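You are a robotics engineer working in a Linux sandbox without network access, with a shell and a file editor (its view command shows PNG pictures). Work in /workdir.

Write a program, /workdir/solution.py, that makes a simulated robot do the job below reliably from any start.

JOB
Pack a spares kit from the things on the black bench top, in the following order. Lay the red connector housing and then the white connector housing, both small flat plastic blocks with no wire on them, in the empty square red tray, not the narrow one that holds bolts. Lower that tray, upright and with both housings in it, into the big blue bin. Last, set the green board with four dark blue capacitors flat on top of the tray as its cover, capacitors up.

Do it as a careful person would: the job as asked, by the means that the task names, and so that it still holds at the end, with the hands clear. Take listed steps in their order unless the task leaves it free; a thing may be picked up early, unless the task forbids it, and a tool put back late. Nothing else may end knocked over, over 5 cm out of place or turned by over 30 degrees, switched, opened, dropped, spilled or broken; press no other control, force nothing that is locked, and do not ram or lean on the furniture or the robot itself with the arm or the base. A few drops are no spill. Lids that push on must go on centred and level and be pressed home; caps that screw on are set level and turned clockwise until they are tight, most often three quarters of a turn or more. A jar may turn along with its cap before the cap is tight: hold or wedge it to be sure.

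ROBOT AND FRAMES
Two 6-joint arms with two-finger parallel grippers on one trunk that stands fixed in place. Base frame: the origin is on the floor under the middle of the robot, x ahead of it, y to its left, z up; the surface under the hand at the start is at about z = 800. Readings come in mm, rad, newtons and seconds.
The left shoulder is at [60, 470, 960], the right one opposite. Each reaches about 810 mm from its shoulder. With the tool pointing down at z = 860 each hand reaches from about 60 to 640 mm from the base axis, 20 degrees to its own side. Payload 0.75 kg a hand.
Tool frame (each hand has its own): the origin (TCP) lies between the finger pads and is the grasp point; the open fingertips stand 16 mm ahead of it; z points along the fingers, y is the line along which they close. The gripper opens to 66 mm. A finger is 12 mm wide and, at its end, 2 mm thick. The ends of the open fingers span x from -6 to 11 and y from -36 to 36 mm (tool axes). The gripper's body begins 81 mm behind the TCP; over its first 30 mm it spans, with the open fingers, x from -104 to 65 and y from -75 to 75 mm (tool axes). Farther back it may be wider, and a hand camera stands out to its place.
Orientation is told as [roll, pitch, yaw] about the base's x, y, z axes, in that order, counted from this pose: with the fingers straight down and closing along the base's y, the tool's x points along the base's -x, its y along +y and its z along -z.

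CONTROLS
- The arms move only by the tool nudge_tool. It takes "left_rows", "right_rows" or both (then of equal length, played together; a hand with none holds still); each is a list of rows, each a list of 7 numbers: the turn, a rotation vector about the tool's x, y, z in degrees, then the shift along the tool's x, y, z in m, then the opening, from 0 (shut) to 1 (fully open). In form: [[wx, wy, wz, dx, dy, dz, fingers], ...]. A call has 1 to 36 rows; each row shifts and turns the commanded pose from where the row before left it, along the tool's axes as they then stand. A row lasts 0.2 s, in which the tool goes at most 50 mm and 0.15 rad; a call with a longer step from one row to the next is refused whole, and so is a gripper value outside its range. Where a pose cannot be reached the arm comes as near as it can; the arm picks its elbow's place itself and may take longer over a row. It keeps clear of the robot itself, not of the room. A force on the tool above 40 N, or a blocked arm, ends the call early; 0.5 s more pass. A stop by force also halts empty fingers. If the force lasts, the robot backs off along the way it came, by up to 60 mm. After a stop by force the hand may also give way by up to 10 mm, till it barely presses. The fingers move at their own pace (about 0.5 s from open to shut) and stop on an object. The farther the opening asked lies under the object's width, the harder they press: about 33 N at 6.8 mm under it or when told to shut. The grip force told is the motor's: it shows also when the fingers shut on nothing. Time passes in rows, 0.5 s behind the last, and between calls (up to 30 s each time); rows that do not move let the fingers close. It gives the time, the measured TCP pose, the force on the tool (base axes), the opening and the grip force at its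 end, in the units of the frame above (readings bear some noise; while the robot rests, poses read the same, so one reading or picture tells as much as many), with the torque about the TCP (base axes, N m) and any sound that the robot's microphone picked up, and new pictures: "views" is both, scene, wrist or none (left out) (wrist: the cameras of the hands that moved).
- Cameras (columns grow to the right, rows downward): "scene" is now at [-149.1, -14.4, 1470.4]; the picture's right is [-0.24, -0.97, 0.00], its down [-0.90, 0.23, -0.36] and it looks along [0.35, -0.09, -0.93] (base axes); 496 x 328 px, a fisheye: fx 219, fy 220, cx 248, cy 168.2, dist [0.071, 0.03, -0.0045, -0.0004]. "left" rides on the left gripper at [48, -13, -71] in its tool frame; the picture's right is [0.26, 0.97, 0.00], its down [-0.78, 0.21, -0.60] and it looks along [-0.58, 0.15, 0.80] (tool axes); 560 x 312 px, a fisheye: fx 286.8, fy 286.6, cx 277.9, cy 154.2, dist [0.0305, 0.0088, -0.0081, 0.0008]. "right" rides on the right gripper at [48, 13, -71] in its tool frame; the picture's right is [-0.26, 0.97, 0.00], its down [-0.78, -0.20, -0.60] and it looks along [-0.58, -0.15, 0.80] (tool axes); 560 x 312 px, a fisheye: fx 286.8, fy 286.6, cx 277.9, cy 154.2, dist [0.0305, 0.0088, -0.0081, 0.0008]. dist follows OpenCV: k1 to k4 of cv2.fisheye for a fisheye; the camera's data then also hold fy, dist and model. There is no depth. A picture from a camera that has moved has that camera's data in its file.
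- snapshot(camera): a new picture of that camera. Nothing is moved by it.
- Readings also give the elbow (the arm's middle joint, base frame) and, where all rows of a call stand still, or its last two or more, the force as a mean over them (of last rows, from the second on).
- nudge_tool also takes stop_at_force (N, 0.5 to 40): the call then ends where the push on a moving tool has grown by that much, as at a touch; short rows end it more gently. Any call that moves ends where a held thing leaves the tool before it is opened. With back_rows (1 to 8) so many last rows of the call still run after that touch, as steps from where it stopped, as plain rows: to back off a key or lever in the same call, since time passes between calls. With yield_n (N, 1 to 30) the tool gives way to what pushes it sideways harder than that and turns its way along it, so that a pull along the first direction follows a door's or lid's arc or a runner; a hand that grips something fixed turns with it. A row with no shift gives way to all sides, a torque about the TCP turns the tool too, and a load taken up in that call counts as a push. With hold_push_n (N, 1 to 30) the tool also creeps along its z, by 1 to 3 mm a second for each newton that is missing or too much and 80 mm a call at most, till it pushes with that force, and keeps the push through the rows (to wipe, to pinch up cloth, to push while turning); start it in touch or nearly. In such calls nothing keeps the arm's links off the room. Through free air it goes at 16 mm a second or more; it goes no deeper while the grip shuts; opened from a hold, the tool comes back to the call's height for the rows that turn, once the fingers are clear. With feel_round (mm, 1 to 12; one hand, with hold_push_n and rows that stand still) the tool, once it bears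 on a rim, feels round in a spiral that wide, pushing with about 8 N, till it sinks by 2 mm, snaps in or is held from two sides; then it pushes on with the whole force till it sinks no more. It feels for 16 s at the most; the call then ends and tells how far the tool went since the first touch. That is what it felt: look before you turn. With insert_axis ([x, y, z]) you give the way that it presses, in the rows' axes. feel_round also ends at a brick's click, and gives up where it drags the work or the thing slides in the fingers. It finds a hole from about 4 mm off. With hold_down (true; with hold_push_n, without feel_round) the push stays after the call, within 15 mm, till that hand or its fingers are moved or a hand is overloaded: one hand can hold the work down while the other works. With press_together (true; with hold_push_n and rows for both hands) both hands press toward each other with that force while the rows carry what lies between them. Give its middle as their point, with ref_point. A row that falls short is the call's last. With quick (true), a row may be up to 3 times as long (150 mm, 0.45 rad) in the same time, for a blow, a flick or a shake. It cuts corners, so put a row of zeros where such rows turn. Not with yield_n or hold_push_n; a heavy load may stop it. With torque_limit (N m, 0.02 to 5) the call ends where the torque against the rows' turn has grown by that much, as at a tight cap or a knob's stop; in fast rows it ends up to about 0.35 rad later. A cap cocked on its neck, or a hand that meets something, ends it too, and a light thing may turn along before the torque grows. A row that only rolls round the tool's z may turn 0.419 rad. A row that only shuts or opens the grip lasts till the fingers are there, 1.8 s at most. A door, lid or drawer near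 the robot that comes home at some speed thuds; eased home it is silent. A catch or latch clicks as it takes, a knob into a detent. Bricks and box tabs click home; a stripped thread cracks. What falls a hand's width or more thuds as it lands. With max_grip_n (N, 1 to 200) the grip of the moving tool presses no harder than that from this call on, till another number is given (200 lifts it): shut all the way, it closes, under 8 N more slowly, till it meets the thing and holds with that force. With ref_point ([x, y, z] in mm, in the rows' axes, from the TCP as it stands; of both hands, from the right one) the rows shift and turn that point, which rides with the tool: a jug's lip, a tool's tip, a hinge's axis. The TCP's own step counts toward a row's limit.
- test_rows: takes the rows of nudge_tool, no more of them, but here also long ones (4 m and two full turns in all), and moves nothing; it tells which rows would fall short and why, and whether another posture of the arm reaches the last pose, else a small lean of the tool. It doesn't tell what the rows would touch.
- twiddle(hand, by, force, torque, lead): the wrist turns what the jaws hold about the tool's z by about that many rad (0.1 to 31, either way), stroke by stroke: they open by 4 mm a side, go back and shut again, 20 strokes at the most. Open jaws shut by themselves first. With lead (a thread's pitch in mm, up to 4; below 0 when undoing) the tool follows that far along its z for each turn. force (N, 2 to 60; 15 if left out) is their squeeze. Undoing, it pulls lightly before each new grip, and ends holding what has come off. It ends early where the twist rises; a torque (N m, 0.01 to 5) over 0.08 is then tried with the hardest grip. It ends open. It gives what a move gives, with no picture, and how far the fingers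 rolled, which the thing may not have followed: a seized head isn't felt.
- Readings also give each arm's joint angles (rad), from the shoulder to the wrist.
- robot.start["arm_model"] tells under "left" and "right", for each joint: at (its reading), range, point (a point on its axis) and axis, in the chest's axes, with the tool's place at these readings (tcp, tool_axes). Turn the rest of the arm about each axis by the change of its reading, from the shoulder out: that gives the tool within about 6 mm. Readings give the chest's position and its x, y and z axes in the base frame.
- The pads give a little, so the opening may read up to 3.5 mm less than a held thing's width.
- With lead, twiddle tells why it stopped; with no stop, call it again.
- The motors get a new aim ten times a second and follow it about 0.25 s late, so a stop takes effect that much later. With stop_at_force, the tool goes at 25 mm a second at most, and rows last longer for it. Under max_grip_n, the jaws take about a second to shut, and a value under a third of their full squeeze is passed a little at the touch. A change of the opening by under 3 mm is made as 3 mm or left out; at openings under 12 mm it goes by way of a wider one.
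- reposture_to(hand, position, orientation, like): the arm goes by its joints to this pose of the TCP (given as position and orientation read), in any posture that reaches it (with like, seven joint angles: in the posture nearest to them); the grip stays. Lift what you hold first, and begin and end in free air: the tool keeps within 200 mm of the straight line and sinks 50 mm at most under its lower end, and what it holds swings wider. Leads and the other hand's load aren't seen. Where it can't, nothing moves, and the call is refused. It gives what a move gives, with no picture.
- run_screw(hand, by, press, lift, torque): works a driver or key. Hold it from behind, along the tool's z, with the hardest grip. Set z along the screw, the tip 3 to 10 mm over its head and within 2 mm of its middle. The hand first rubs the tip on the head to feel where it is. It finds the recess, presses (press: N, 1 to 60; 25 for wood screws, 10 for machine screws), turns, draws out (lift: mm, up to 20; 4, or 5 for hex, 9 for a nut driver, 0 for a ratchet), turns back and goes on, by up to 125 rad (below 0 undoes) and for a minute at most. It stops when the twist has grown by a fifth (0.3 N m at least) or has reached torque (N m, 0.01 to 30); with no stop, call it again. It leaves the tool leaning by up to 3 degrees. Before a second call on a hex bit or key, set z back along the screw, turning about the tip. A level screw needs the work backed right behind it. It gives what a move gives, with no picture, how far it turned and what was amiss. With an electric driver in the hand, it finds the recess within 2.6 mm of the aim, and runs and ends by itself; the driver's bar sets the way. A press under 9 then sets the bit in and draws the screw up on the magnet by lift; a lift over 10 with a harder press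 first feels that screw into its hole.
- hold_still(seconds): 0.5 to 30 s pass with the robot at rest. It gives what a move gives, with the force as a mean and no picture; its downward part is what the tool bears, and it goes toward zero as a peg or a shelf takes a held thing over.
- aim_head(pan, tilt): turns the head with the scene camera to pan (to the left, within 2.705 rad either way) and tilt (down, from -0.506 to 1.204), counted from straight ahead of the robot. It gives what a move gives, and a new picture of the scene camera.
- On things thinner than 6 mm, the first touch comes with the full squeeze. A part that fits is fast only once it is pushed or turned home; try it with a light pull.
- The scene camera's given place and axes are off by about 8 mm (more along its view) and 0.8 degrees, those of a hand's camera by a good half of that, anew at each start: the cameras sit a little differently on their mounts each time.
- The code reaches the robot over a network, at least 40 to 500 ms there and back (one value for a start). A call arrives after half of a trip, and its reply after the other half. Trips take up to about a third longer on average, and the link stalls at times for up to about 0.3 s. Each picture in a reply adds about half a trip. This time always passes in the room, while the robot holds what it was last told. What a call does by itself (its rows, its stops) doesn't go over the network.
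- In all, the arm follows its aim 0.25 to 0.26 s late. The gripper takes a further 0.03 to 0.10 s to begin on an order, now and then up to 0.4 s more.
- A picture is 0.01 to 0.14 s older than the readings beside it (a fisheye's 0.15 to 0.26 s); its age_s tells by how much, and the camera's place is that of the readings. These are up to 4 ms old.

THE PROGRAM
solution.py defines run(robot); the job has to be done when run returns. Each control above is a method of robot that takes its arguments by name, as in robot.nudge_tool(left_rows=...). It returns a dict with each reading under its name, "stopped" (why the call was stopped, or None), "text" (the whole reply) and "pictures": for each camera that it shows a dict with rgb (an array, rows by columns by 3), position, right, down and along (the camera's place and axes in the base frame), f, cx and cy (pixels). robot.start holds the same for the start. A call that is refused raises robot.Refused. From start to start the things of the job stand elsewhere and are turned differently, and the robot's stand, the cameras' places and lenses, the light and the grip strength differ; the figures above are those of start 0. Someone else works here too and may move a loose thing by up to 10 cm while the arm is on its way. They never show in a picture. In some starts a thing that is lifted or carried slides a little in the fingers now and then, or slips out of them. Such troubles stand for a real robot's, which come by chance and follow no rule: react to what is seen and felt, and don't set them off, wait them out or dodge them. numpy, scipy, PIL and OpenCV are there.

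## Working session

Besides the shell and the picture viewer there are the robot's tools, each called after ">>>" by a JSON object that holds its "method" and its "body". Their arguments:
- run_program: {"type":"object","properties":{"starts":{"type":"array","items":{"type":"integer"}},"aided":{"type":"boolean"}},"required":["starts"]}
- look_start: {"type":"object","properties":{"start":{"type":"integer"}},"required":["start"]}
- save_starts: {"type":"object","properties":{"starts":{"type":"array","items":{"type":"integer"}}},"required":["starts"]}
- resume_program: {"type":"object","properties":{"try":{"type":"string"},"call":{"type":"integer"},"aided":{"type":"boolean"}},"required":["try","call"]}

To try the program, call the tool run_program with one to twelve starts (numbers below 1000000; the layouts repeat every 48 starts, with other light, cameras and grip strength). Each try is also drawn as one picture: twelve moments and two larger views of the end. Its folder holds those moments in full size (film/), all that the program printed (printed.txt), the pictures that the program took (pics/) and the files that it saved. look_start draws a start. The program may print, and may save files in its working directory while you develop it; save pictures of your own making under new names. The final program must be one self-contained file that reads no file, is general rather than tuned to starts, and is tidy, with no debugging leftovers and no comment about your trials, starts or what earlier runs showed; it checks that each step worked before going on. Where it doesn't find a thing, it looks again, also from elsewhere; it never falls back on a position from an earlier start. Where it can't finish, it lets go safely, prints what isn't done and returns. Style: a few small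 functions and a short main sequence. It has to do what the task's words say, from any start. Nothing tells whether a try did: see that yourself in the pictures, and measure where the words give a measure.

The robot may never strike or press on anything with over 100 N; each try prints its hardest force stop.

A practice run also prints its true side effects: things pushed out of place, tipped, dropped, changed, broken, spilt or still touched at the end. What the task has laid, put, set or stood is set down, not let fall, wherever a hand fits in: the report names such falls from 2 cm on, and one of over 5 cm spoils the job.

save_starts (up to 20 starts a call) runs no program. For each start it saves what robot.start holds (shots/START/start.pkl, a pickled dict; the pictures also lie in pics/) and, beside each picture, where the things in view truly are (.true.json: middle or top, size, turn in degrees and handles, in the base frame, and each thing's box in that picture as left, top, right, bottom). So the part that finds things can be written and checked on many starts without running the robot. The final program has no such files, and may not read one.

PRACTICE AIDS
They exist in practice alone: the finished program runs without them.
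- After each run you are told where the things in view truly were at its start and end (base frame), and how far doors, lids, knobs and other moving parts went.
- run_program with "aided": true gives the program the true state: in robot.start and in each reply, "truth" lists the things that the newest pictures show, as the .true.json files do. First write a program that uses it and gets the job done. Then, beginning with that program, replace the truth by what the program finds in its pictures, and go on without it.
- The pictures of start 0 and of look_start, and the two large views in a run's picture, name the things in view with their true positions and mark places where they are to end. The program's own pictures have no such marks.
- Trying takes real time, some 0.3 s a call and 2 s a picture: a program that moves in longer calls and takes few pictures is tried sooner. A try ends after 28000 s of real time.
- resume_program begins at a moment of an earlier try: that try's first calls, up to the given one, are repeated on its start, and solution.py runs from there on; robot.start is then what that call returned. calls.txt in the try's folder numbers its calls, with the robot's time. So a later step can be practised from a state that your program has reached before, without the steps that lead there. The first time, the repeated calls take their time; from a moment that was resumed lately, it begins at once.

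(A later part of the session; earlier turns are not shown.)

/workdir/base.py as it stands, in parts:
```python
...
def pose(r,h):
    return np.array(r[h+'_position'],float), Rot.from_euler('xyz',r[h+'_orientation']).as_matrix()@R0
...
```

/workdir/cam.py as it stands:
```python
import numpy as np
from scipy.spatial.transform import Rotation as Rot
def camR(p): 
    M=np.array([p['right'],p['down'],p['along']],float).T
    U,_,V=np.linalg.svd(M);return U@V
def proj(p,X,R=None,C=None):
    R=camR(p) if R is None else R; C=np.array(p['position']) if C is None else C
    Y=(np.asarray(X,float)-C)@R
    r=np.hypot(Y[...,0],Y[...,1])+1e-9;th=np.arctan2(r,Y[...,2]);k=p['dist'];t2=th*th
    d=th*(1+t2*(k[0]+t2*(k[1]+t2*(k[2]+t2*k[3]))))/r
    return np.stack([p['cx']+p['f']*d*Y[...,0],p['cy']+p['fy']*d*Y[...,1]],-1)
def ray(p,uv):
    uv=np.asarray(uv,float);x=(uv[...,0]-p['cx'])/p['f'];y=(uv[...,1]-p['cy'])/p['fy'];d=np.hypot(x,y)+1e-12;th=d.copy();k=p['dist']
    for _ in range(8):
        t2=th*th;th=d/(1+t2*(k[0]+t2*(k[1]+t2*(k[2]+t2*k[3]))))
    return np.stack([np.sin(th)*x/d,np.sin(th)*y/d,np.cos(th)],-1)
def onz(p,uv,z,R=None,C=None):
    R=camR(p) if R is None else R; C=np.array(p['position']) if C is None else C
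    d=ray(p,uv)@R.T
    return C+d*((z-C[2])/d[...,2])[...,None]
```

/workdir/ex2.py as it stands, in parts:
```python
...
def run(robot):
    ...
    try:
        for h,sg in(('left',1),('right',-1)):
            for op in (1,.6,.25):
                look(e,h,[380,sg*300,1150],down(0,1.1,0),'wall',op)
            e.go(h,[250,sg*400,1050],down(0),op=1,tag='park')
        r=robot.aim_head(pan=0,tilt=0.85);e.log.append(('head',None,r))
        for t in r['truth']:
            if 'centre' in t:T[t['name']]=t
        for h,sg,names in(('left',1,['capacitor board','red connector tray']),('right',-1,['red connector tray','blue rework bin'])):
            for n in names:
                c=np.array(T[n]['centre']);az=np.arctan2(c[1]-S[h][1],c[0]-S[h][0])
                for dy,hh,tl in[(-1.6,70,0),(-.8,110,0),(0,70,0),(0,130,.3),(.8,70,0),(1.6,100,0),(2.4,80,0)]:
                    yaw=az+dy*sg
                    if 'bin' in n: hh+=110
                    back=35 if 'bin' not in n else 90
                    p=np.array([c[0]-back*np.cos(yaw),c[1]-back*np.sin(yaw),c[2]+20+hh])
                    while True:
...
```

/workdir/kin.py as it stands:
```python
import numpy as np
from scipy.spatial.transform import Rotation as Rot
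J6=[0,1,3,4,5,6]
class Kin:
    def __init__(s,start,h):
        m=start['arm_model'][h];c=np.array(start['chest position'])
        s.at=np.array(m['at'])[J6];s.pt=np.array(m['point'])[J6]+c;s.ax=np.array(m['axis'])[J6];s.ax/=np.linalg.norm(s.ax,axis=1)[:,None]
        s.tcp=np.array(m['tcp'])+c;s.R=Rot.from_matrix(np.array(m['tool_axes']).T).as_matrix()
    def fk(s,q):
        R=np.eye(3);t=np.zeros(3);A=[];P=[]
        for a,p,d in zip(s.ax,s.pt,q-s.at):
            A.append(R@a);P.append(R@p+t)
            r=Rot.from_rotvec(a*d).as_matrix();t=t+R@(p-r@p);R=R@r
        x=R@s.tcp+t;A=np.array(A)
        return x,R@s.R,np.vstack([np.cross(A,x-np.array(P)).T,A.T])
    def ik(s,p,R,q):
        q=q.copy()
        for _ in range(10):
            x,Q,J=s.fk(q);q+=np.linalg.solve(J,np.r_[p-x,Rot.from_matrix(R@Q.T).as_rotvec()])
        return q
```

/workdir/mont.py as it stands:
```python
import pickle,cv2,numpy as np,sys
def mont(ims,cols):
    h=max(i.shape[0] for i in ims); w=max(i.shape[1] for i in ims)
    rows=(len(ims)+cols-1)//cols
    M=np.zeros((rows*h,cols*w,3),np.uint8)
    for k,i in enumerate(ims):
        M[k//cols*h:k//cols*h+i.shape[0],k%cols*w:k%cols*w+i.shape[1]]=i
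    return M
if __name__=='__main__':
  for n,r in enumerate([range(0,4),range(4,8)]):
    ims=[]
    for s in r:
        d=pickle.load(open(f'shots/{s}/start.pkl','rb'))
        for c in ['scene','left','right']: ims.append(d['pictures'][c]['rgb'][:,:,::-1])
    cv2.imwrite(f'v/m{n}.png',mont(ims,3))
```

View /workdir/v/a.png

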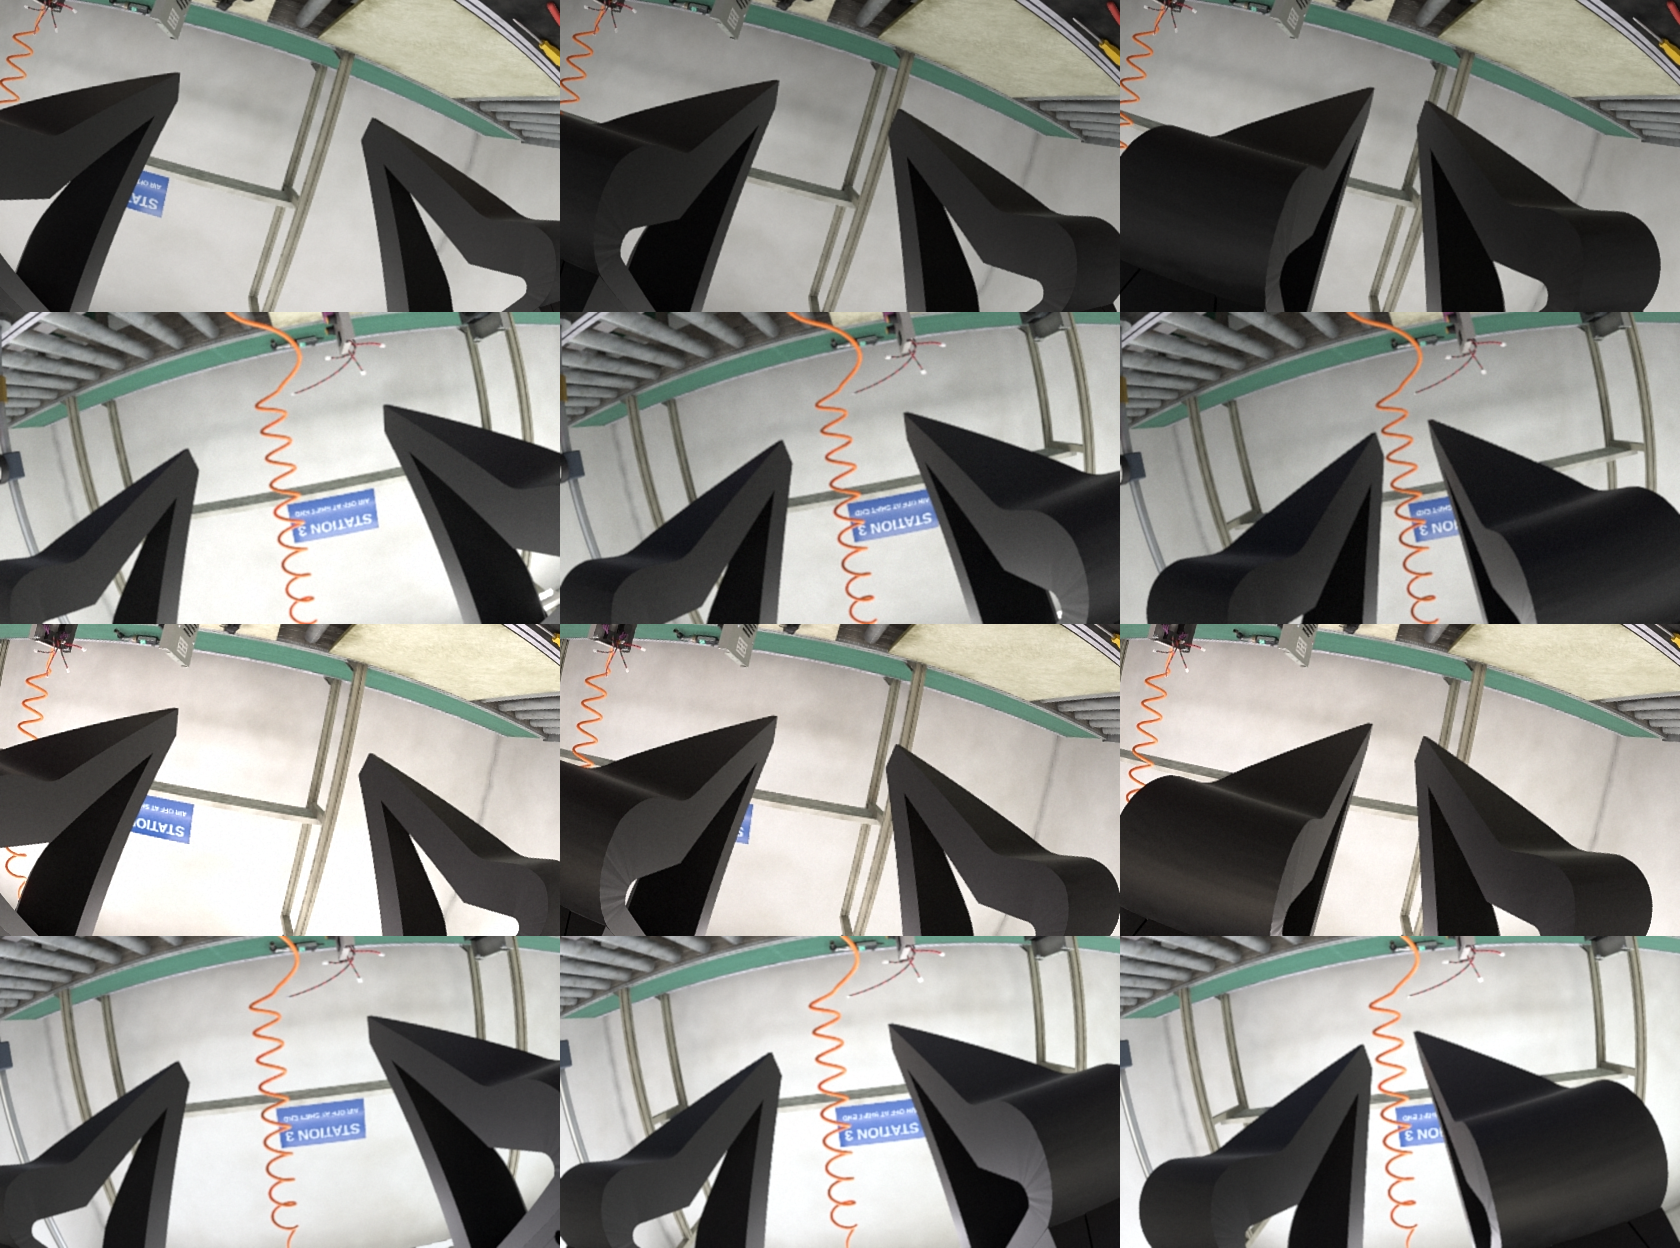

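```bash
cd /workdir; python3 - <<'E'
import pickle,numpy as np
from kin import *
from base import pose
np.set_printoptions(suppress=True,precision=1,linewidth=170)
for s in (1,4,10,19):
  L=pickle.load(open(f'runs/005_start{s}/log.pkl','rb'))
  for hi,h in enumerate(('left','right')):
    K=Kin(L[0][2],h);qp=K.at;D=[];fe=[]
    for tag,c,r in L[1:]:
        if not c or c[0]!=h: continue
        if 'out of reach' in r['text']: break
        q=np.array(r[h+'_joint angles'])[J6];x,Q,J=K.fk(q);fe.append(x-pose(r,h)[0])
        qc=K.ik(c[1],c[2],q);tau=J.T@np.r_[np.array(r[h+'_force'])/1000,r[h+'_wrist_torque']]
        D.append([(qc-q)*1000,tau,q-qp]);qp=q
    D=np.array(D);print(s,h,'fk err',np.abs(fe).max(0))
    o=o2=''
    for j in range(6):
        k=np.polyfit(D[:,1,j],D[:,0,j],1);o+='  %6.1f %5.1f (%3.1f)'%(*k,np.std(D[:,0,j]-np.polyval(k,D[:,1,j])))
        a=D[D[:,2,j]>.03,0,j];b=D[D[:,2,j]<-.03,0,j];o2+='  %4.0f±%2.0f %4.0f±%2.0f '%(np.median(a) if len(a) else 0,a.std() if len(a) else 0,np.median(b) if len(b) else 0,b.std() if len(b) else 0)
    print(' mrad/Nm',o);print(' lag +/-',o2)
E
```

```text
1 left fk err [0.7 0.6 0.8]
 mrad/Nm     -3.8   1.9 (2.4)     3.5  -5.5 (16.0)    -1.3  -2.2 (6.7)     3.4  -7.2 (3.4)     0.1  -0.1 (7.2)   -46.0   3.0 (4.0)
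 lag +/-      3± 2   -0± 2     13± 5  -15±15      5± 4  -11± 8     -7± 0  -20± 0      9± 6   -8± 5      5± 4   -4± 4 
1 right fk err [0.8 0.5 1.1]
 mrad/Nm     -4.0   0.3 (1.8)     3.9 -20.0 (17.4)     0.0  10.9 (5.2)    11.5   2.8 (3.8)    -0.4  -9.1 (6.5)   -24.7  -1.4 (3.6)
 lag +/-      2± 1    1± 0     -4± 1  -29±24     17± 2   11± 3      0± 5   -7± 8     -3± 7  -14± 4      1± 2   -5± 2 
4 left fk err [0.6 0.8 1.3]
 mrad/Nm     -0.9   2.7 (3.4)     7.6 -11.7 (13.4)    -1.6  -1.5 (4.5)    10.0  -5.6 (4.5)     0.6  -0.8 (6.9)    -4.3   5.5 (5.0)
 lag +/-      3± 3    7± 9     11± 2  -27±17      9± 5  -13± 4    -12± 0  -21± 0      7± 2   -8± 6      7± 3   -2±10 
4 right fk err [0.7 0.6 0.7]
 mrad/Nm     -3.1   0.3 (2.9)     3.5  -7.9 (15.1)    -0.9  -3.4 (7.2)     0.1   2.0 (4.6)     0.1   3.0 (6.8)   -56.7   0.0 (5.6)
 lag +/-      1± 2   -1± 1      8± 5  -13±14     -1± 6  -10± 6      0± 0  -14± 0      9± 3    1± 7      4± 4   -7± 4 
10 left fk err [0.5 0.7 0.8]
 mrad/Nm     -0.8   5.2 (4.8)     4.0  -2.1 (14.0)    -1.2  -0.7 (7.1)    -5.9 -12.2 (7.2)     0.1  -1.0 (5.1)   -52.4   9.9 (7.8)
 lag +/-      5± 4    2± 8     14± 4  -12±14      4± 6  -11± 5    -12± 0  -24± 0      4± 6   -5± 5     11± 9    9± 8 
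10 right fk err [0.6 0.5 1. ]
 mrad/Nm     -2.2   0.9 (2.0)     0.6 -10.8 (17.7)    -0.3   6.9 (8.1)     2.8   0.4 (3.8)    -0.2  -5.1 (5.5)   -18.2   0.5 (6.5)
 lag +/-      1± 1    5± 0      7± 1  -28±26     12± 4    1± 5     -9± 0  -10± 0     -2± 7  -10± 5      5± 5   -4± 7 
19 left fk err [0.7 0.6 0.8]
 mrad/Nm     -7.3   2.1 (3.0)     3.8  -8.2 (14.9)    -1.1   3.2 (9.6)    -0.1  -6.1 (4.7)     0.3  -3.3 (7.1)     0.9   2.5 (7.7)
 lag +/-      4± 2    0± 9     10± 9  -21±16      9± 8   -7±15     -5± 0  -15± 0      3± 8   -7± 8      7± 5   -0± 5 
19 right fk err [0.9 0.9 1. ]
 mrad/Nm      2.1   1.9 (2.4)     2.6 -10.7 (16.1)    -0.7   2.0 (4.7)     9.0  -2.9 (4.2)    -0.1   0.7 (6.5)   -58.6   1.9 (4.1)
 lag +/-      2± 1    6± 2      9± 4  -24±21     10± 3   -8± 8     -3± 0  -17± 0     10± 6   -4± 5      6± 2   -1± 8 
```

```bash
cd /workdir; python3 - <<'E'
import pickle,cv2,numpy as np
from cam import *
from base import pose
from scipy.optimize import least_squares
np.set_printoptions(suppress=True,precision=2,linewidth=170)
for s in range(0,32,5):
    d=pickle.load(open(f'shots/{s}/start.pkl','rb'));p=d['pictures']['left'];q,Q=pose(d,'left')
    print(s,Q.T@(p['position']-q),Q.T@p['along'],p['f'],p['cx'],p['cy'],p['dist'],p['rgb'].shape,d['pictures']['scene']['f'],d['pictures']['scene']['rgb'].shape)
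# silhouettes against the wall
D=[]
for s in (1,4,10,19):
  L=pickle.load(open(f'runs/005_start{s}/log.pkl','rb'))
  for h in('left','right'):
    V=[]
    for tag,c,r in L:
      if tag=='wall' and c[0]==h:
        p=r['pictures'][h];q,Q=pose(r,h);V.append((p,Q.T@camR(p),Q.T@(p['position']-q),r[h+'_finger_gap']))
    D.append((h,V))
def lines(g,m):
    out=[]
    for sg in(-1,1):
        y=sg*g/2
        out+=[((6,y+sg*m[0],16),(m[1],y+sg*m[2],-14),(m[1]+50,y+sg*(m[2]+10),-14)),((-6,y,16),(m[3],y,-24),(-50,y-sg*50,-24)),((-4,y,16),(4,y,16),(0,y-sg*10,20))]
    return out
def samples(g,m):
    A=[];T=[]
    for k,(a,b,o) in enumerate(lines(g,m)):
        a,b=np.array(a,float),np.array(b,float);n=6 if k%3==2 else 14
        for t in np.linspace(.06,1,n):A.append(a+(b-a)*t);T.append((b-a)/np.linalg.norm(b-a))
    return np.array(A),np.array(T)
def cp(v,x):return Rot.from_rotvec(x[3:]).as_matrix()@v[1],v[2]+x[:3]
m=np.array([2,12,15,-14.]);X=np.zeros((len(D),6))
for it,reach in enumerate((25,20,12,6,3,2,2)):
    obs=[]
    for i,(h,V) in enumerate(D):
        for v in V[:2]:
            p=v[0];g=np.log(cv2.GaussianBlur(p['rgb'].astype(np.float32).mean(2),(0,0),.7)+1) if reach>5 else cv2.GaussianBlur(p['rgb'].astype(np.float32).mean(2),(0,0),.7)/60
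            A,T=samples(v[3],m);u=proj(p,A,*cp(v,X[i]));t=proj(p,A+T*.5,*cp(v,X[i]))-u;t/=np.linalg.norm(t,axis=1)[:,None];n=t[:,::-1]*[1,-1]
            k=len(A)//2;sgn=np.r_[[1]*14,[-1]*14,[1]*6,[-1]*14,[1]*14,[-1]*6];n=n*sgn[:,None]*(-1)
            ss=np.arange(-reach,reach+.01,.25);G=(u[:,None]+n[:,None]*ss[:,None]).astype(np.float32)
            pr=cv2.remap(np.minimum(g,np.log(130) if reach>5 else 99),G[...,0],G[...,1],cv2.INTER_CUBIC);dd=pr[:,4:]-pr[:,:-4];j=dd.argmax(1)
            obs.append((i,v,u+n*ss[j+2][:,None],n,dd.max(1)>.15))
    def res(z):
        m=z[:4];X=z[4:].reshape(-1,6);o=[]
        for i,v,e,n,ok in obs:o.append((((proj(v[0],samples(v[3],m)[0],*cp(v,X[i]))-e)*n).sum(1))*ok)
        return np.r_[np.concatenate(o),(X/[8,8,8,.008,.008,.008]).ravel()]
    z=least_squares(res,np.r_[m,X.ravel()],loss='soft_l1',x_scale='jac',max_nfev=15);m=z.x[:4];X=z.x[4:].reshape(-1,6)
    print(reach,m,np.mean([o[4].mean() for o in obs]),np.median(np.abs(z.fun)))
print(np.c_[X[:,:3],np.degrees(X[:,3:])])
ims=[]
for i,v,e,n,ok in obs[:4]:
    im=cv2.resize(v[0]['rgb'][:,:,::-1],None,fx=1.5,fy=1.5)
    for u in proj(v[0],samples(v[3],m)[0],*cp(v,X[i])):cv2.circle(im,tuple(((u+.5)*1.5-.5).round().astype(int)),1,(0,0,255),-1)
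    ims.append(im[60:400,100:760])
from mont import mont
cv2.imwrite('v/b.png',mont(ims,2))
E
```

```text
0 [ 48.07 -13.64 -71.43] [-0.58  0.15  0.8 ] 286.8 277.9 154.2 [ 0.03  0.01 -0.01  0.  ] (312, 560, 3) 219.0 (328, 496, 3)
5 [ 48.73 -13.24 -71.52] [-0.58  0.15  0.8 ] 286.8 277.9 154.2 [ 0.03  0.01 -0.01  0.  ] (312, 560, 3) 219.0 (328, 496, 3)
10 [ 47.56 -13.39 -71.3 ] [-0.58  0.15  0.8 ] 286.8 277.9 154.2 [ 0.03  0.01 -0.01  0.  ] (312, 560, 3) 219.0 (328, 496, 3)
15 [ 49.09 -12.66 -71.4 ] [-0.58  0.15  0.8 ] 286.8 277.9 154.2 [ 0.03  0.01 -0.01  0.  ] (312, 560, 3) 219.0 (328, 496, 3)
20 [ 47.77 -12.28 -71.29] [-0.58  0.15  0.8 ] 286.8 277.9 154.2 [ 0.03  0.01 -0.01  0.  ] (312, 560, 3) 219.0 (328, 496, 3)
25 [ 47.47 -11.84 -71.32] [-0.58  0.15  0.8 ] 286.8 277.9 154.2 [ 0.03  0.01 -0.01  0.  ] (312, 560, 3) 219.0 (328, 496, 3)
30 [ 47.37 -12.44 -71.32] [-0.58  0.15  0.8 ] 286.8 277.9 154.2 [ 0.03  0.01 -0.01  0.  ] (312, 560, 3) 219.0 (328, 496, 3)
25 [-1.8  11.46 13.27 -3.55] 0.9852941176470589 1.0588131840311674
20 [-1.01 12.44 10.72  0.62] 0.9834558823529412 0.7077207676056549
12 [-0.06 12.5  11.71  1.52] 0.9935661764705883 0.6229596388051282
6 [ 0.66 12.82 11.47  1.99] 0.9724264705882353 0.5617766021432082
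3 [ 2.25 13.58 10.92  2.54] 0.8722426470588236 0.39601787266665245
2 [ 2.24 13.44 11.28  2.49] 0.8373161764705883 0.32971534069231245
2 [ 2.16 13.26 11.76  2.33] 0.8354779411764706 0.3066414165686894
[[ -3.79   5.03   2.54   0.91  -0.3    1.06]
 [  0.41  -5.85   5.29  -1.15   0.76  -1.16]
 [  2.03  -1.8   -6.66   2.2   -0.18   1.25]
 [  1.93  -5.69 -10.59  -0.59   0.04   0.07]
 [ -0.91   3.82   2.85   0.58   0.45   0.48]
 [ -1.48  -4.57   1.85  -2.26  -0.19  -1.53]
 [  0.2    1.51   0.69   1.7    0.07   1.22]
 [ -1.7   -3.77  -2.78  -1.54  -0.11  -0.87]]
```

View /workdir/v/b.png

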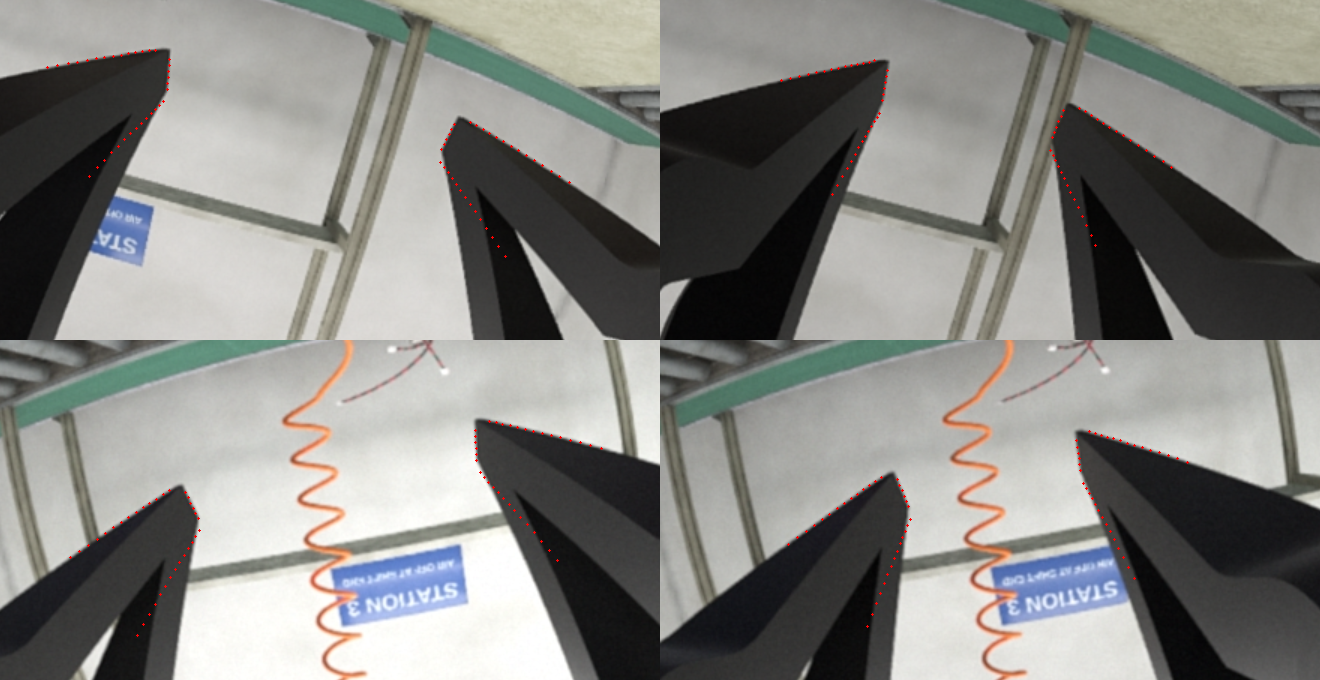

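```bash
cd /workdir; cat > fingers.py <<'E'
import pickle,cv2,numpy as np
from cam import *
from base import pose
from scipy.optimize import least_squares
np.set_printoptions(suppress=True,precision=2,linewidth=170)
D=[]
for s in (1,4,10,19):
  L=pickle.load(open(f'runs/005_start{s}/log.pkl','rb'))
  for h in('left','right'):
    V=[]
    for tag,c,r in L:
      if tag=='wall' and c[0]==h:
        p=r['pictures'][h];q,Q=pose(r,h);V.append((p,Q.T@camR(p),np.array([48,-13 if h=='left' else 13,-71.3]),r[h+'_finger_gap']))
    D.append((h,V))
def lines(g,m):
    out=[]
    for sg in(-1,1):
        y=sg*(g/2+m[4])
        out+=[((6,y+sg*m[0],16),(m[1],y+sg*m[2],-14)),((m[5],y,16),(m[3],y,-34)),((-3,y,16),(4,y,16))]
    return out
def samples(g,m):
    A=[];T=[]
    for k,(a,b) in enumerate(lines(g,m)):
        a,b=np.array(a,float),np.array(b,float);n=6 if k%3==2 else 14
        for t in np.linspace(.06,1,n):A.append(a+(b-a)*t);T.append((b-a)/np.linalg.norm(b-a))
    return np.array(A),np.array(T)
def cp(v,x):return Rot.from_rotvec(x[3:]).as_matrix()@v[1],v[2]+x[:3]
m=np.array([2,12,12,-14.,0,-5]);X=np.zeros((len(D),6));N=len(m)
for it,reach in enumerate((25,20,12,6,3,2,2)):
    obs=[]
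    for i,(h,V) in enumerate(D):
        for v in V[:3]:
            p=v[0];g=cv2.GaussianBlur(p['rgb'].astype(np.float32).max(2),(0,0),.7);g=np.clip(g,75,120)/45 if reach>5 else g/60
            A,T=samples(v[3],m);u=proj(p,A,*cp(v,X[i]));t=proj(p,A+T*.5,*cp(v,X[i]))-u;t/=np.linalg.norm(t,axis=1)[:,None];n=t[:,::-1]*[1,-1]
            k=len(A)//2;sgn=np.r_[[1]*14,[-1]*14,[1]*6,[-1]*14,[1]*14,[-1]*6];n=n*sgn[:,None]*(-1)
            if it==0 and i==0 and v is V[0]:print(n[[0,14,28,34,48,62]])
            n[28:34]*=np.sign(n[28,0]);n[62:]*=-np.sign(n[62,0])
            ss=np.arange(-reach,reach+.01,.25);G=(u[:,None]+n[:,None]*ss[:,None]).astype(np.float32)
            pr=cv2.remap(g,G[...,0],G[...,1],cv2.INTER_CUBIC);dd=pr[:,4:]-pr[:,:-4];j=dd.argmax(1)
            obs.append((i,v,u+n*ss[j+2][:,None],n,dd.max(1)>.25))
    def res(z):
        m=z[:N];X=z[N:].reshape(-1,6);o=[]
        for i,v,e,n,ok in obs:o.append((((proj(v[0],samples(v[3],m)[0],*cp(v,X[i]))-e)*n).sum(1))*ok)
        return np.r_[np.concatenate(o),(X/[5,5,5,.005,.005,.005]).ravel()]
    z=least_squares(res,np.r_[m,X.ravel()],loss='soft_l1',x_scale='jac',max_nfev=15);m=z.x[:N];X=z.x[N:].reshape(-1,6)
    print(reach,m,np.mean([o[4].mean() for o in obs]),np.median(np.abs(z.fun)))
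print(np.c_[X[:,:3],np.degrees(X[:,3:])])
ims=[]
for i,v,e,n,ok in [obs[k] for k in(0,2,3,4)]:
    im=cv2.resize(v[0]['rgb'][:,:,::-1],None,fx=1.5,fy=1.5)
    for u in proj(v[0],samples(v[3],m)[0],*cp(v,X[i])):cv2.circle(im,tuple(((u+.5)*1.5-.5).round().astype(int)),1,(0,0,255),-1)
    ims.append(im[60:400,100:760])
from mont import mont
cv2.imwrite('v/b.png',mont(ims,2))
E
python3 fingers.py
```

```text
[[-0.24 -0.97]
 [ 0.91  0.41]
 [ 0.99  0.1 ]
 [ 0.57 -0.82]
 [-0.98  0.2 ]
 [-0.89 -0.45]]
25 [  0.38  12.33  12.31 -12.15   1.01  -4.55] 0.9681372549019608 0.7679523903303231
20 [ -1.53  13.27   8.53 -11.34   1.95  -5.6 ] 1.0 0.5547665648902702
12 [ -1.59  13.03   9.24 -11.42   1.74  -5.37] 0.9791666666666666 0.5279542675036658
6 [ -1.55  12.94   9.51 -11.49   1.68  -5.34] 0.971813725490196 0.4996895326754378
3 [ -1.43  12.86   9.89 -11.71   1.49  -5.59] 0.9644607843137255 0.4108719115615014
2 [ -1.2   12.75  10.4  -11.75   1.32  -5.39] 0.923406862745098 0.3187719200016459
2 [ -0.95  12.74  10.65 -11.72   1.21  -5.23] 0.9203431372549019 0.2886725100099925
[[ -3.02   3.46  -1.46   0.49  -0.37   0.66]
 [  1.06  -4.12   2.62  -0.75   0.37  -0.68]
 [  2.08  -3.    -9.6    1.35  -0.03   0.4 ]
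 [  2.6   -6.2  -14.34  -0.4    0.02   0.25]
 [ -0.67   2.55   0.05   0.33   0.33   0.15]
 [ -1.21  -1.    -1.26  -1.05  -0.19  -0.53]
 [  0.91   0.24  -3.35   1.49  -0.05   0.84]
 [ -1.8   -2.13  -5.34  -0.94  -0.04  -0.37]]
```

```bash
cd /workdir; cat >> fingers.py <<'E'
ims=[]
for i,v,e,n,ok in [obs[k] for k in(6,8,9,11)]:
    im=cv2.resize(v[0]['rgb'][:,:,::-1],None,fx=3,fy=3,interpolation=cv2.INTER_CUBIC)
    for u in proj(v[0],samples(v[3],m)[0],*cp(v,X[i])):cv2.circle(im,tuple(((u+.5)*3-.5).round().astype(int)),1,(0,0,255),-1)
    ims.append(im[180:580,420:1270])
cv2.imwrite('v/b.png',mont(ims,2))
E
python3 fingers.py >/dev/null
```

```text
(no output)
```

View /workdir/v/b.png

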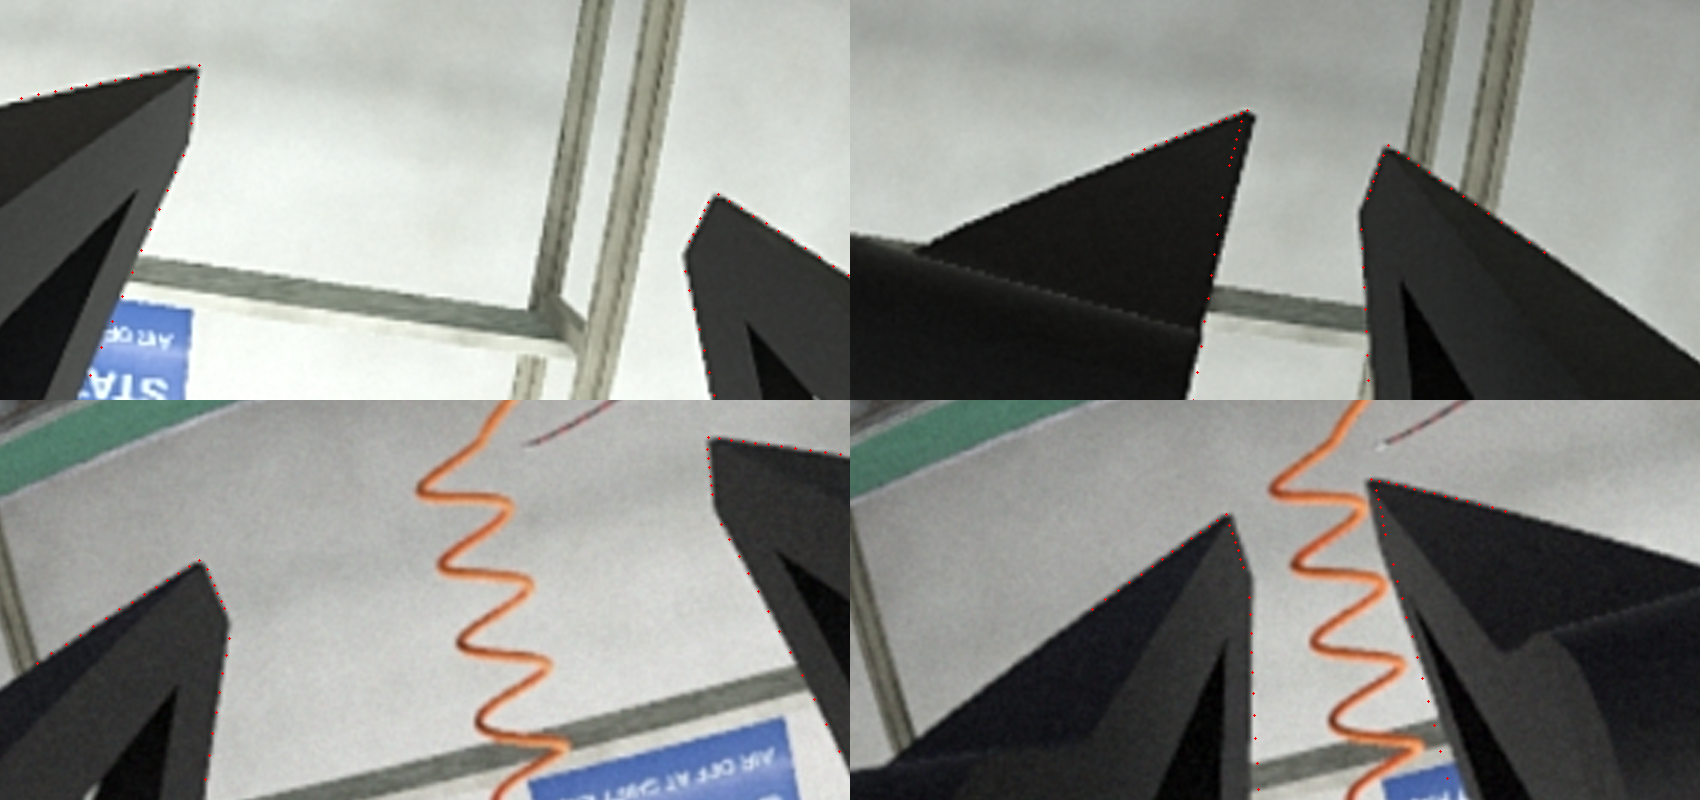

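```bash
cd /workdir; sed -i 's/(m\[3\],y,-34))/(m[3],y+sg*m[6],-34))/; s/m=np.array(\[2,12,12,-14.,0,-5\])/m=np.array([0,12,12,-14.,0,-5,0])/; s/V\[:3\]/V[:2]/; s/for k in(6,8,9,11)/for k in(4,5,6,7)/; s/for k in(0,2,3,4)/for k in(0,1,2,3)/' fingers.py; echo "pickle.dump(X,open('mount.pkl','wb'))" >> fingers.py; python3 fingers.py | tail -11
```

```text
3 [  1.99  12.12  14.91 -21.51   0.01  -3.8    4.89] 0.9981617647058824 0.1664457895696623
2 [  2.04  12.13  14.93 -21.48   0.01  -3.78   4.88] 0.9963235294117647 0.20410565384444435
2 [  1.99  12.13  14.88 -21.48   0.02  -3.78   4.87] 0.9972426470588236 0.2174803300913543
[[ -4.22   2.09   2.58  -0.38  -0.18   0.42]
 [  0.16  -2.52   6.87   0.25   0.34  -0.35]
 [  1.09  -5.69  -5.2   -0.15  -0.07  -0.09]
 [  1.81  -4.89 -10.15   0.28  -0.05   0.47]
 [ -1.48   1.13   4.03  -0.57   0.28  -0.13]
 [ -1.99   0.84   2.7    0.08  -0.25  -0.18]
 [ -0.12  -2.16   0.98   0.05  -0.01   0.37]
 [ -2.92  -0.15  -1.21   0.23   0.03  -0.02]]
```

```bash
cd /workdir; cat > vis0.py <<'E'
import numpy as np,cv2,pickle
from cam import *
from base import pose
from scipy.optimize import least_squares
def rrect(a,b,r,z,n=5):
    t=np.linspace(0,np.pi/2,n)
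    return np.vstack([np.c_[sx*(a/2-r)+r*np.cos(t+k*np.pi/2),sy*(b/2-r)+r*np.sin(t+k*np.pi/2),0*t+z] for k,(sx,sy) in enumerate([(1,1),(-1,1),(-1,-1),(1,-1)])])
def circ(x,y,r,z,n=16):
    t=np.arange(n)*2*np.pi/n;return np.c_[x+r*np.cos(t),y+r*np.sin(t),0*t+z]
def chans(rgb):
    R,G,B=cv2.split(cv2.GaussianBlur(rgb.astype(np.float32),(0,0),.7))
    return dict(red=R-G,blue=B-R,green=G-.5*B,disc=G-B,white=np.minimum(np.minimum(R,G),B))
def outline(P,R,C,n):
    Y=(P-C)@R;d=Y.mean(0);d/=np.linalg.norm(d);e=np.cross([0,1,0],d);e/=np.linalg.norm(e);f=np.cross(d,e)
    uv=np.c_[Y@e,Y@f]/(Y@d)[:,None]
    h=cv2.convexHull(uv.astype(np.float32)*1000,returnPoints=False).ravel();h2=np.roll(h,-1)
    l=np.linalg.norm(uv[h2]-uv[h],axis=1);s=np.r_[0,np.cumsum(l)];t=(np.arange(n)+.5)/n*s[-1]
    k=np.searchsorted(s,t)-1
    return h[k],h2[k],((t-s[k])/l[k])[:,None]
def fmask(p,Rt,Ct,g):
    m=np.zeros(p['rgb'].shape[:2],np.uint8)
    for sg in(-1,1):
        for P in([(5,0,16),(5,2,16),(-5,0,16),(-5,2,16),(14,21,-28),(14,3,-28),(-22,5,-34),(-22,25,-34)],[(16,2,-28),(16,36,-28),(16,2,-60),(16,45,-60),(-25,5,-28),(-25,36,-28),(-32,7,-60),(-32,45,-60)]):
            P=(np.array(P,float)+[0,g/2,0])*[1,sg,1];t=np.linspace(0,1,6)[:,None,None,None]
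            u=proj(p,(P[:,None]*t+P[None]*(1-t)).reshape(-1,3),Rt,Ct)
            cv2.fillConvexPoly(m,cv2.convexHull(u.round().astype(np.int32)),1)
    return cv2.dilate(m,np.ones((7,7),np.uint8))
def edges(ch,u,n,reach):
    ss=np.arange(-reach-1,reach+1.01,.25);G=(u[:,None]+n[:,None]*ss[:,None]).astype(np.float32)
    pr=cv2.remap(ch,G[...,0],G[...,1],cv2.INTER_CUBIC,borderMode=cv2.BORDER_REPLICATE);dd=pr[:,:-8]-pr[:,8:];j=dd.argmax(1)
    return u+n*ss[j+4][:,None],dd.max(1)
def model(name,m):
    if name=='tray':return [('red',np.vstack([rrect(m[0],m[1],m[2],22),rrect(m[0],m[1],m[2],20.5),rrect(81,76,5,0)]),80)]
    if name=='bin':return [('blue',np.vstack([rrect(m[0],m[1],m[2],80),rrect(m[0],m[1],m[2],m[3]),rrect(m[4],m[5],8,0)]),100)]
    if name=='board':return [('green',np.vstack([rrect(126,106,.01,m[10],2),rrect(126,106,.01,m[10]-1.6,2)]),80)]+[('disc',circ(m[2*k],m[2*k+1],m[8],m[9]),16) for k in range(4)]
M0=dict(tray=np.array([105,100,12.]),bin=np.array([200,260,14.,76,165,225]),board=np.array([-37.5,-3.5,-38.6,30,-5.3,-5,-5.3,29.2,11.1,50.5,1.6]))
NAMES={'capacitor board':'board','red connector tray':'tray','blue rework bin':'bin'}
class Obs:
    def __init__(s,name,r,h,mount,t):
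        s.name=name;s.p=p=r['pictures'][h];s.q,s.Q=pose(r,h);s.h=h;s.j=np.array(r[h+'_joint angles'])
        s.Rt=Rot.from_rotvec(mount[3:]).as_matrix()@s.Q.T@camR(p);s.Ct=np.array([48,-13 if h=='left' else 13,-71.3])+mount[:3]-[1.1,0,0]
        s.ch=chans(p['rgb']);s.fm=fmask(p,s.Rt,s.Ct,r[h+'_finger_gap']);s.x=np.zeros(6)
        s.Ro=Rot.from_euler('z',t['yaw'],degrees=True).as_matrix();s.o=np.array([*t['centre'][:2],800])
    def cam(s,x):
        Q=Rot.from_rotvec(x[:3]).as_matrix()@s.Q;return s.Ro.T@Q@s.Rt,s.Ro.T@(s.q+x[3:]+Q@s.Ct-s.o)
    def match(s,m,reach):
        R,C=s.cam(s.x);s.E=[];hid=s.fm.copy()
        for k,(c,P,n) in enumerate(model(s.name,m)):
            a,b,t=outline(P,R,C,n);X=P[a]*(1-t)+P[b]*t;u=proj(s.p,X,R,C);T=proj(s.p,X+(P[b]-P[a])*.01,R,C)-u;T/=np.linalg.norm(T,axis=1)[:,None]+1e-12;nn=T[:,::-1]*[1,-1]
            e,st=edges(s.ch[c],u,nn,reach);ui=u.round().astype(int);ok=(ui[:,0]>2)&(ui[:,0]<557)&(ui[:,1]>2)&(ui[:,1]<309)
            hid=s.fm.copy()
            if s.name=='board' and k==0:
                for i in range(4):cv2.fillConvexPoly(hid,cv2.convexHull(proj(s.p,np.vstack([circ(m[2*i],m[2*i+1],17,z) for z in(2,51)]),R,C).round().astype(np.int32)),1)
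            ok[ok]=hid[ui[ok,1],ui[ok,0]]==0;ei=np.clip(e.round().astype(int),0,[559,311])
            s.E.append((a,b,t,e,nn,ok&(st>12)&(hid[ei[:,1],ei[:,0]]==0),ok))
    def res(s,x,m):
        R,C=s.cam(x)
        return np.concatenate([((proj(s.p,P[a]*(1-t)+P[b]*t,R,C)-e)*nn).sum(1)*ok for (c,P,n),(a,b,t,e,nn,ok,_) in zip(model(s.name,m),s.E)])
    def fit(s,m,reaches=(30,24,16,10,6,3,2)):
        for reach in reaches:
            s.match(m,reach)
            s.x=least_squares(lambda x:np.r_[s.res(x,m),x/[.06,.06,.06,8,8,8]],s.x,loss='cauchy',f_scale=max(.7,reach/4),x_scale=[.01]*3+[1]*3,max_nfev=20).x
        r=s.res(s.x,m);ok=np.concatenate([e[5] for e in s.E]);vis=np.concatenate([e[6] for e in s.E])
        s.score=(ok&(np.abs(r)<1)).sum()/max(1,vis.sum());s.vis=vis.mean();s.rms=np.sqrt(np.mean(r[ok]**2)) if ok.any() else 9
    def draw(s,m,f=1):
        im=cv2.resize(s.p['rgb'][:,:,::-1],None,fx=f,fy=f).copy();R,C=s.cam(s.x)
        cv2.drawContours(im,[c*f for c in cv2.findContours(s.fm,0,1)[0]],-1,(0,120,120))
        for (c,P,n),(a,b,t,e,nn,ok,_) in zip(model(s.name,m),s.E):
            for u,o in zip(proj(s.p,P[a]*(1-t)+P[b]*t,R,C),ok):cv2.circle(im,tuple(((u+.5)*f-.5).round().astype(int)),1,(0,255,0) if o else (255,0,255),-1)
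        return im
E
cat > an1.py <<'E'
from vis0 import *
from mont import mont
np.set_printoptions(suppress=True,precision=1,linewidth=170)
MT=pickle.load(open('mount.pkl','rb'));O=[]
for si,s in enumerate((1,4,10,19)):
  L=pickle.load(open(f'runs/005_start{s}/log.pkl','rb'));prev={}
  for tag,c,r in L:
    if 'out of reach' in r['text']:break
    if tag in NAMES:
        t=[t for t in r['truth'] if t['name']==tag and 'centre' in t]
        if not t:continue
        o=Obs(NAMES[tag],r,c[0],MT[si*2+(c[0]=='right')],t[0]);o.s=s
        best=None
        for x0 in (np.zeros(6),prev.get(c[0],np.zeros(6))):
            o.x=x0.copy();o.fit(M0[o.name])
            if best is None or o.score>best[0]:best=(o.score,o.x.copy())
        o.x=best[1];o.fit(M0[o.name],(3,2));O.append(o)
        if o.score>.7:prev[c[0]]=o.x
G=[o for o in O if o.score>.6]
for name in M0:
    S=[o for o in G if o.name==name];n=len(M0[name])
    for it in range(2):
        from scipy.sparse import lil_matrix
        def res(z):return np.concatenate([np.r_[o.res(x,z[:n]),x/[.06,.06,.06,5,5,5]] for o,x in zip(S,z[n:].reshape(-1,6))]+[(z[:n]-M0[name])/5])
        z0=np.r_[M0[name],np.ravel([o.x for o in S])];k=len(S[0].res(S[0].x,M0[name]))+6
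        sp=lil_matrix((k*len(S)+n,len(z0)));sp[:,:n]=1
        for i in range(len(S)):sp[i*k:i*k+k,n+6*i:n+6*i+6]=1
        z=least_squares(res,z0,jac_sparsity=sp,loss='cauchy',f_scale=.7,x_scale='jac',max_nfev=25).x
        M0[name]=z[:n]
        for o,x in zip(S,z[n:].reshape(-1,6)):o.x=x;o.fit(M0[name],(3,2))
    print(name,M0[name])
for o in O:
    print(o.s,o.h[0],o.name[:4],'%.2f %.2f %.2f'%(o.score,o.vis,o.rms),'D',np.degrees(o.x[:3]),'Dtool',np.degrees(o.Q.T@o.x[:3]),'dp',o.x[3:],'q',o.j[[0,1,3,5,6]]) if o.s in(4,19) else 0
pickle.dump([(o.s,o.h,o.name,o.score,o.vis,o.x,o.q,o.Q,o.j) for o in O],open('D.pkl','wb'))
cv2.imwrite('v/b.png',mont([o.draw(M0[o.name]) for o in O if o.s==4][1::3],3))
E
time python3 an1.py
```

```text
tray [105.1 100.2  16.6]Traceback (most recent call last):
  File "/workdir/an1.py", line 25, in <module>
    z0=np.r_[M0[name],np.ravel([o.x for o in S])];k=len(S[0].res(S[0].x,M0[name]))+6
                                                        ~^^^
IndexError: list index out of range

real	0m29.896s
user	0m28.646s
sys	0m0.526s
```

```bash
cd /workdir; sed -i 's/    S=\[o for o in G if o.name==name\];n=len(M0\[name\])/    S=[o for o in O if o.name==name and o.score>(.6 if name!="bin" else .25)];n=len(M0[name])/' an1.py; time python3 an1.py
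```

```text
tray [105.1 100.2  16.6]Traceback (most recent call last):
  File "/workdir/an1.py", line 25, in <module>
    z0=np.r_[M0[name],np.ravel([o.x for o in S])];k=len(S[0].res(S[0].x,M0[name]))+6
                                                        ~^^^
IndexError: list index out of range

real	0m31.768s
user	0m30.440s
sys	0m0.372s
```

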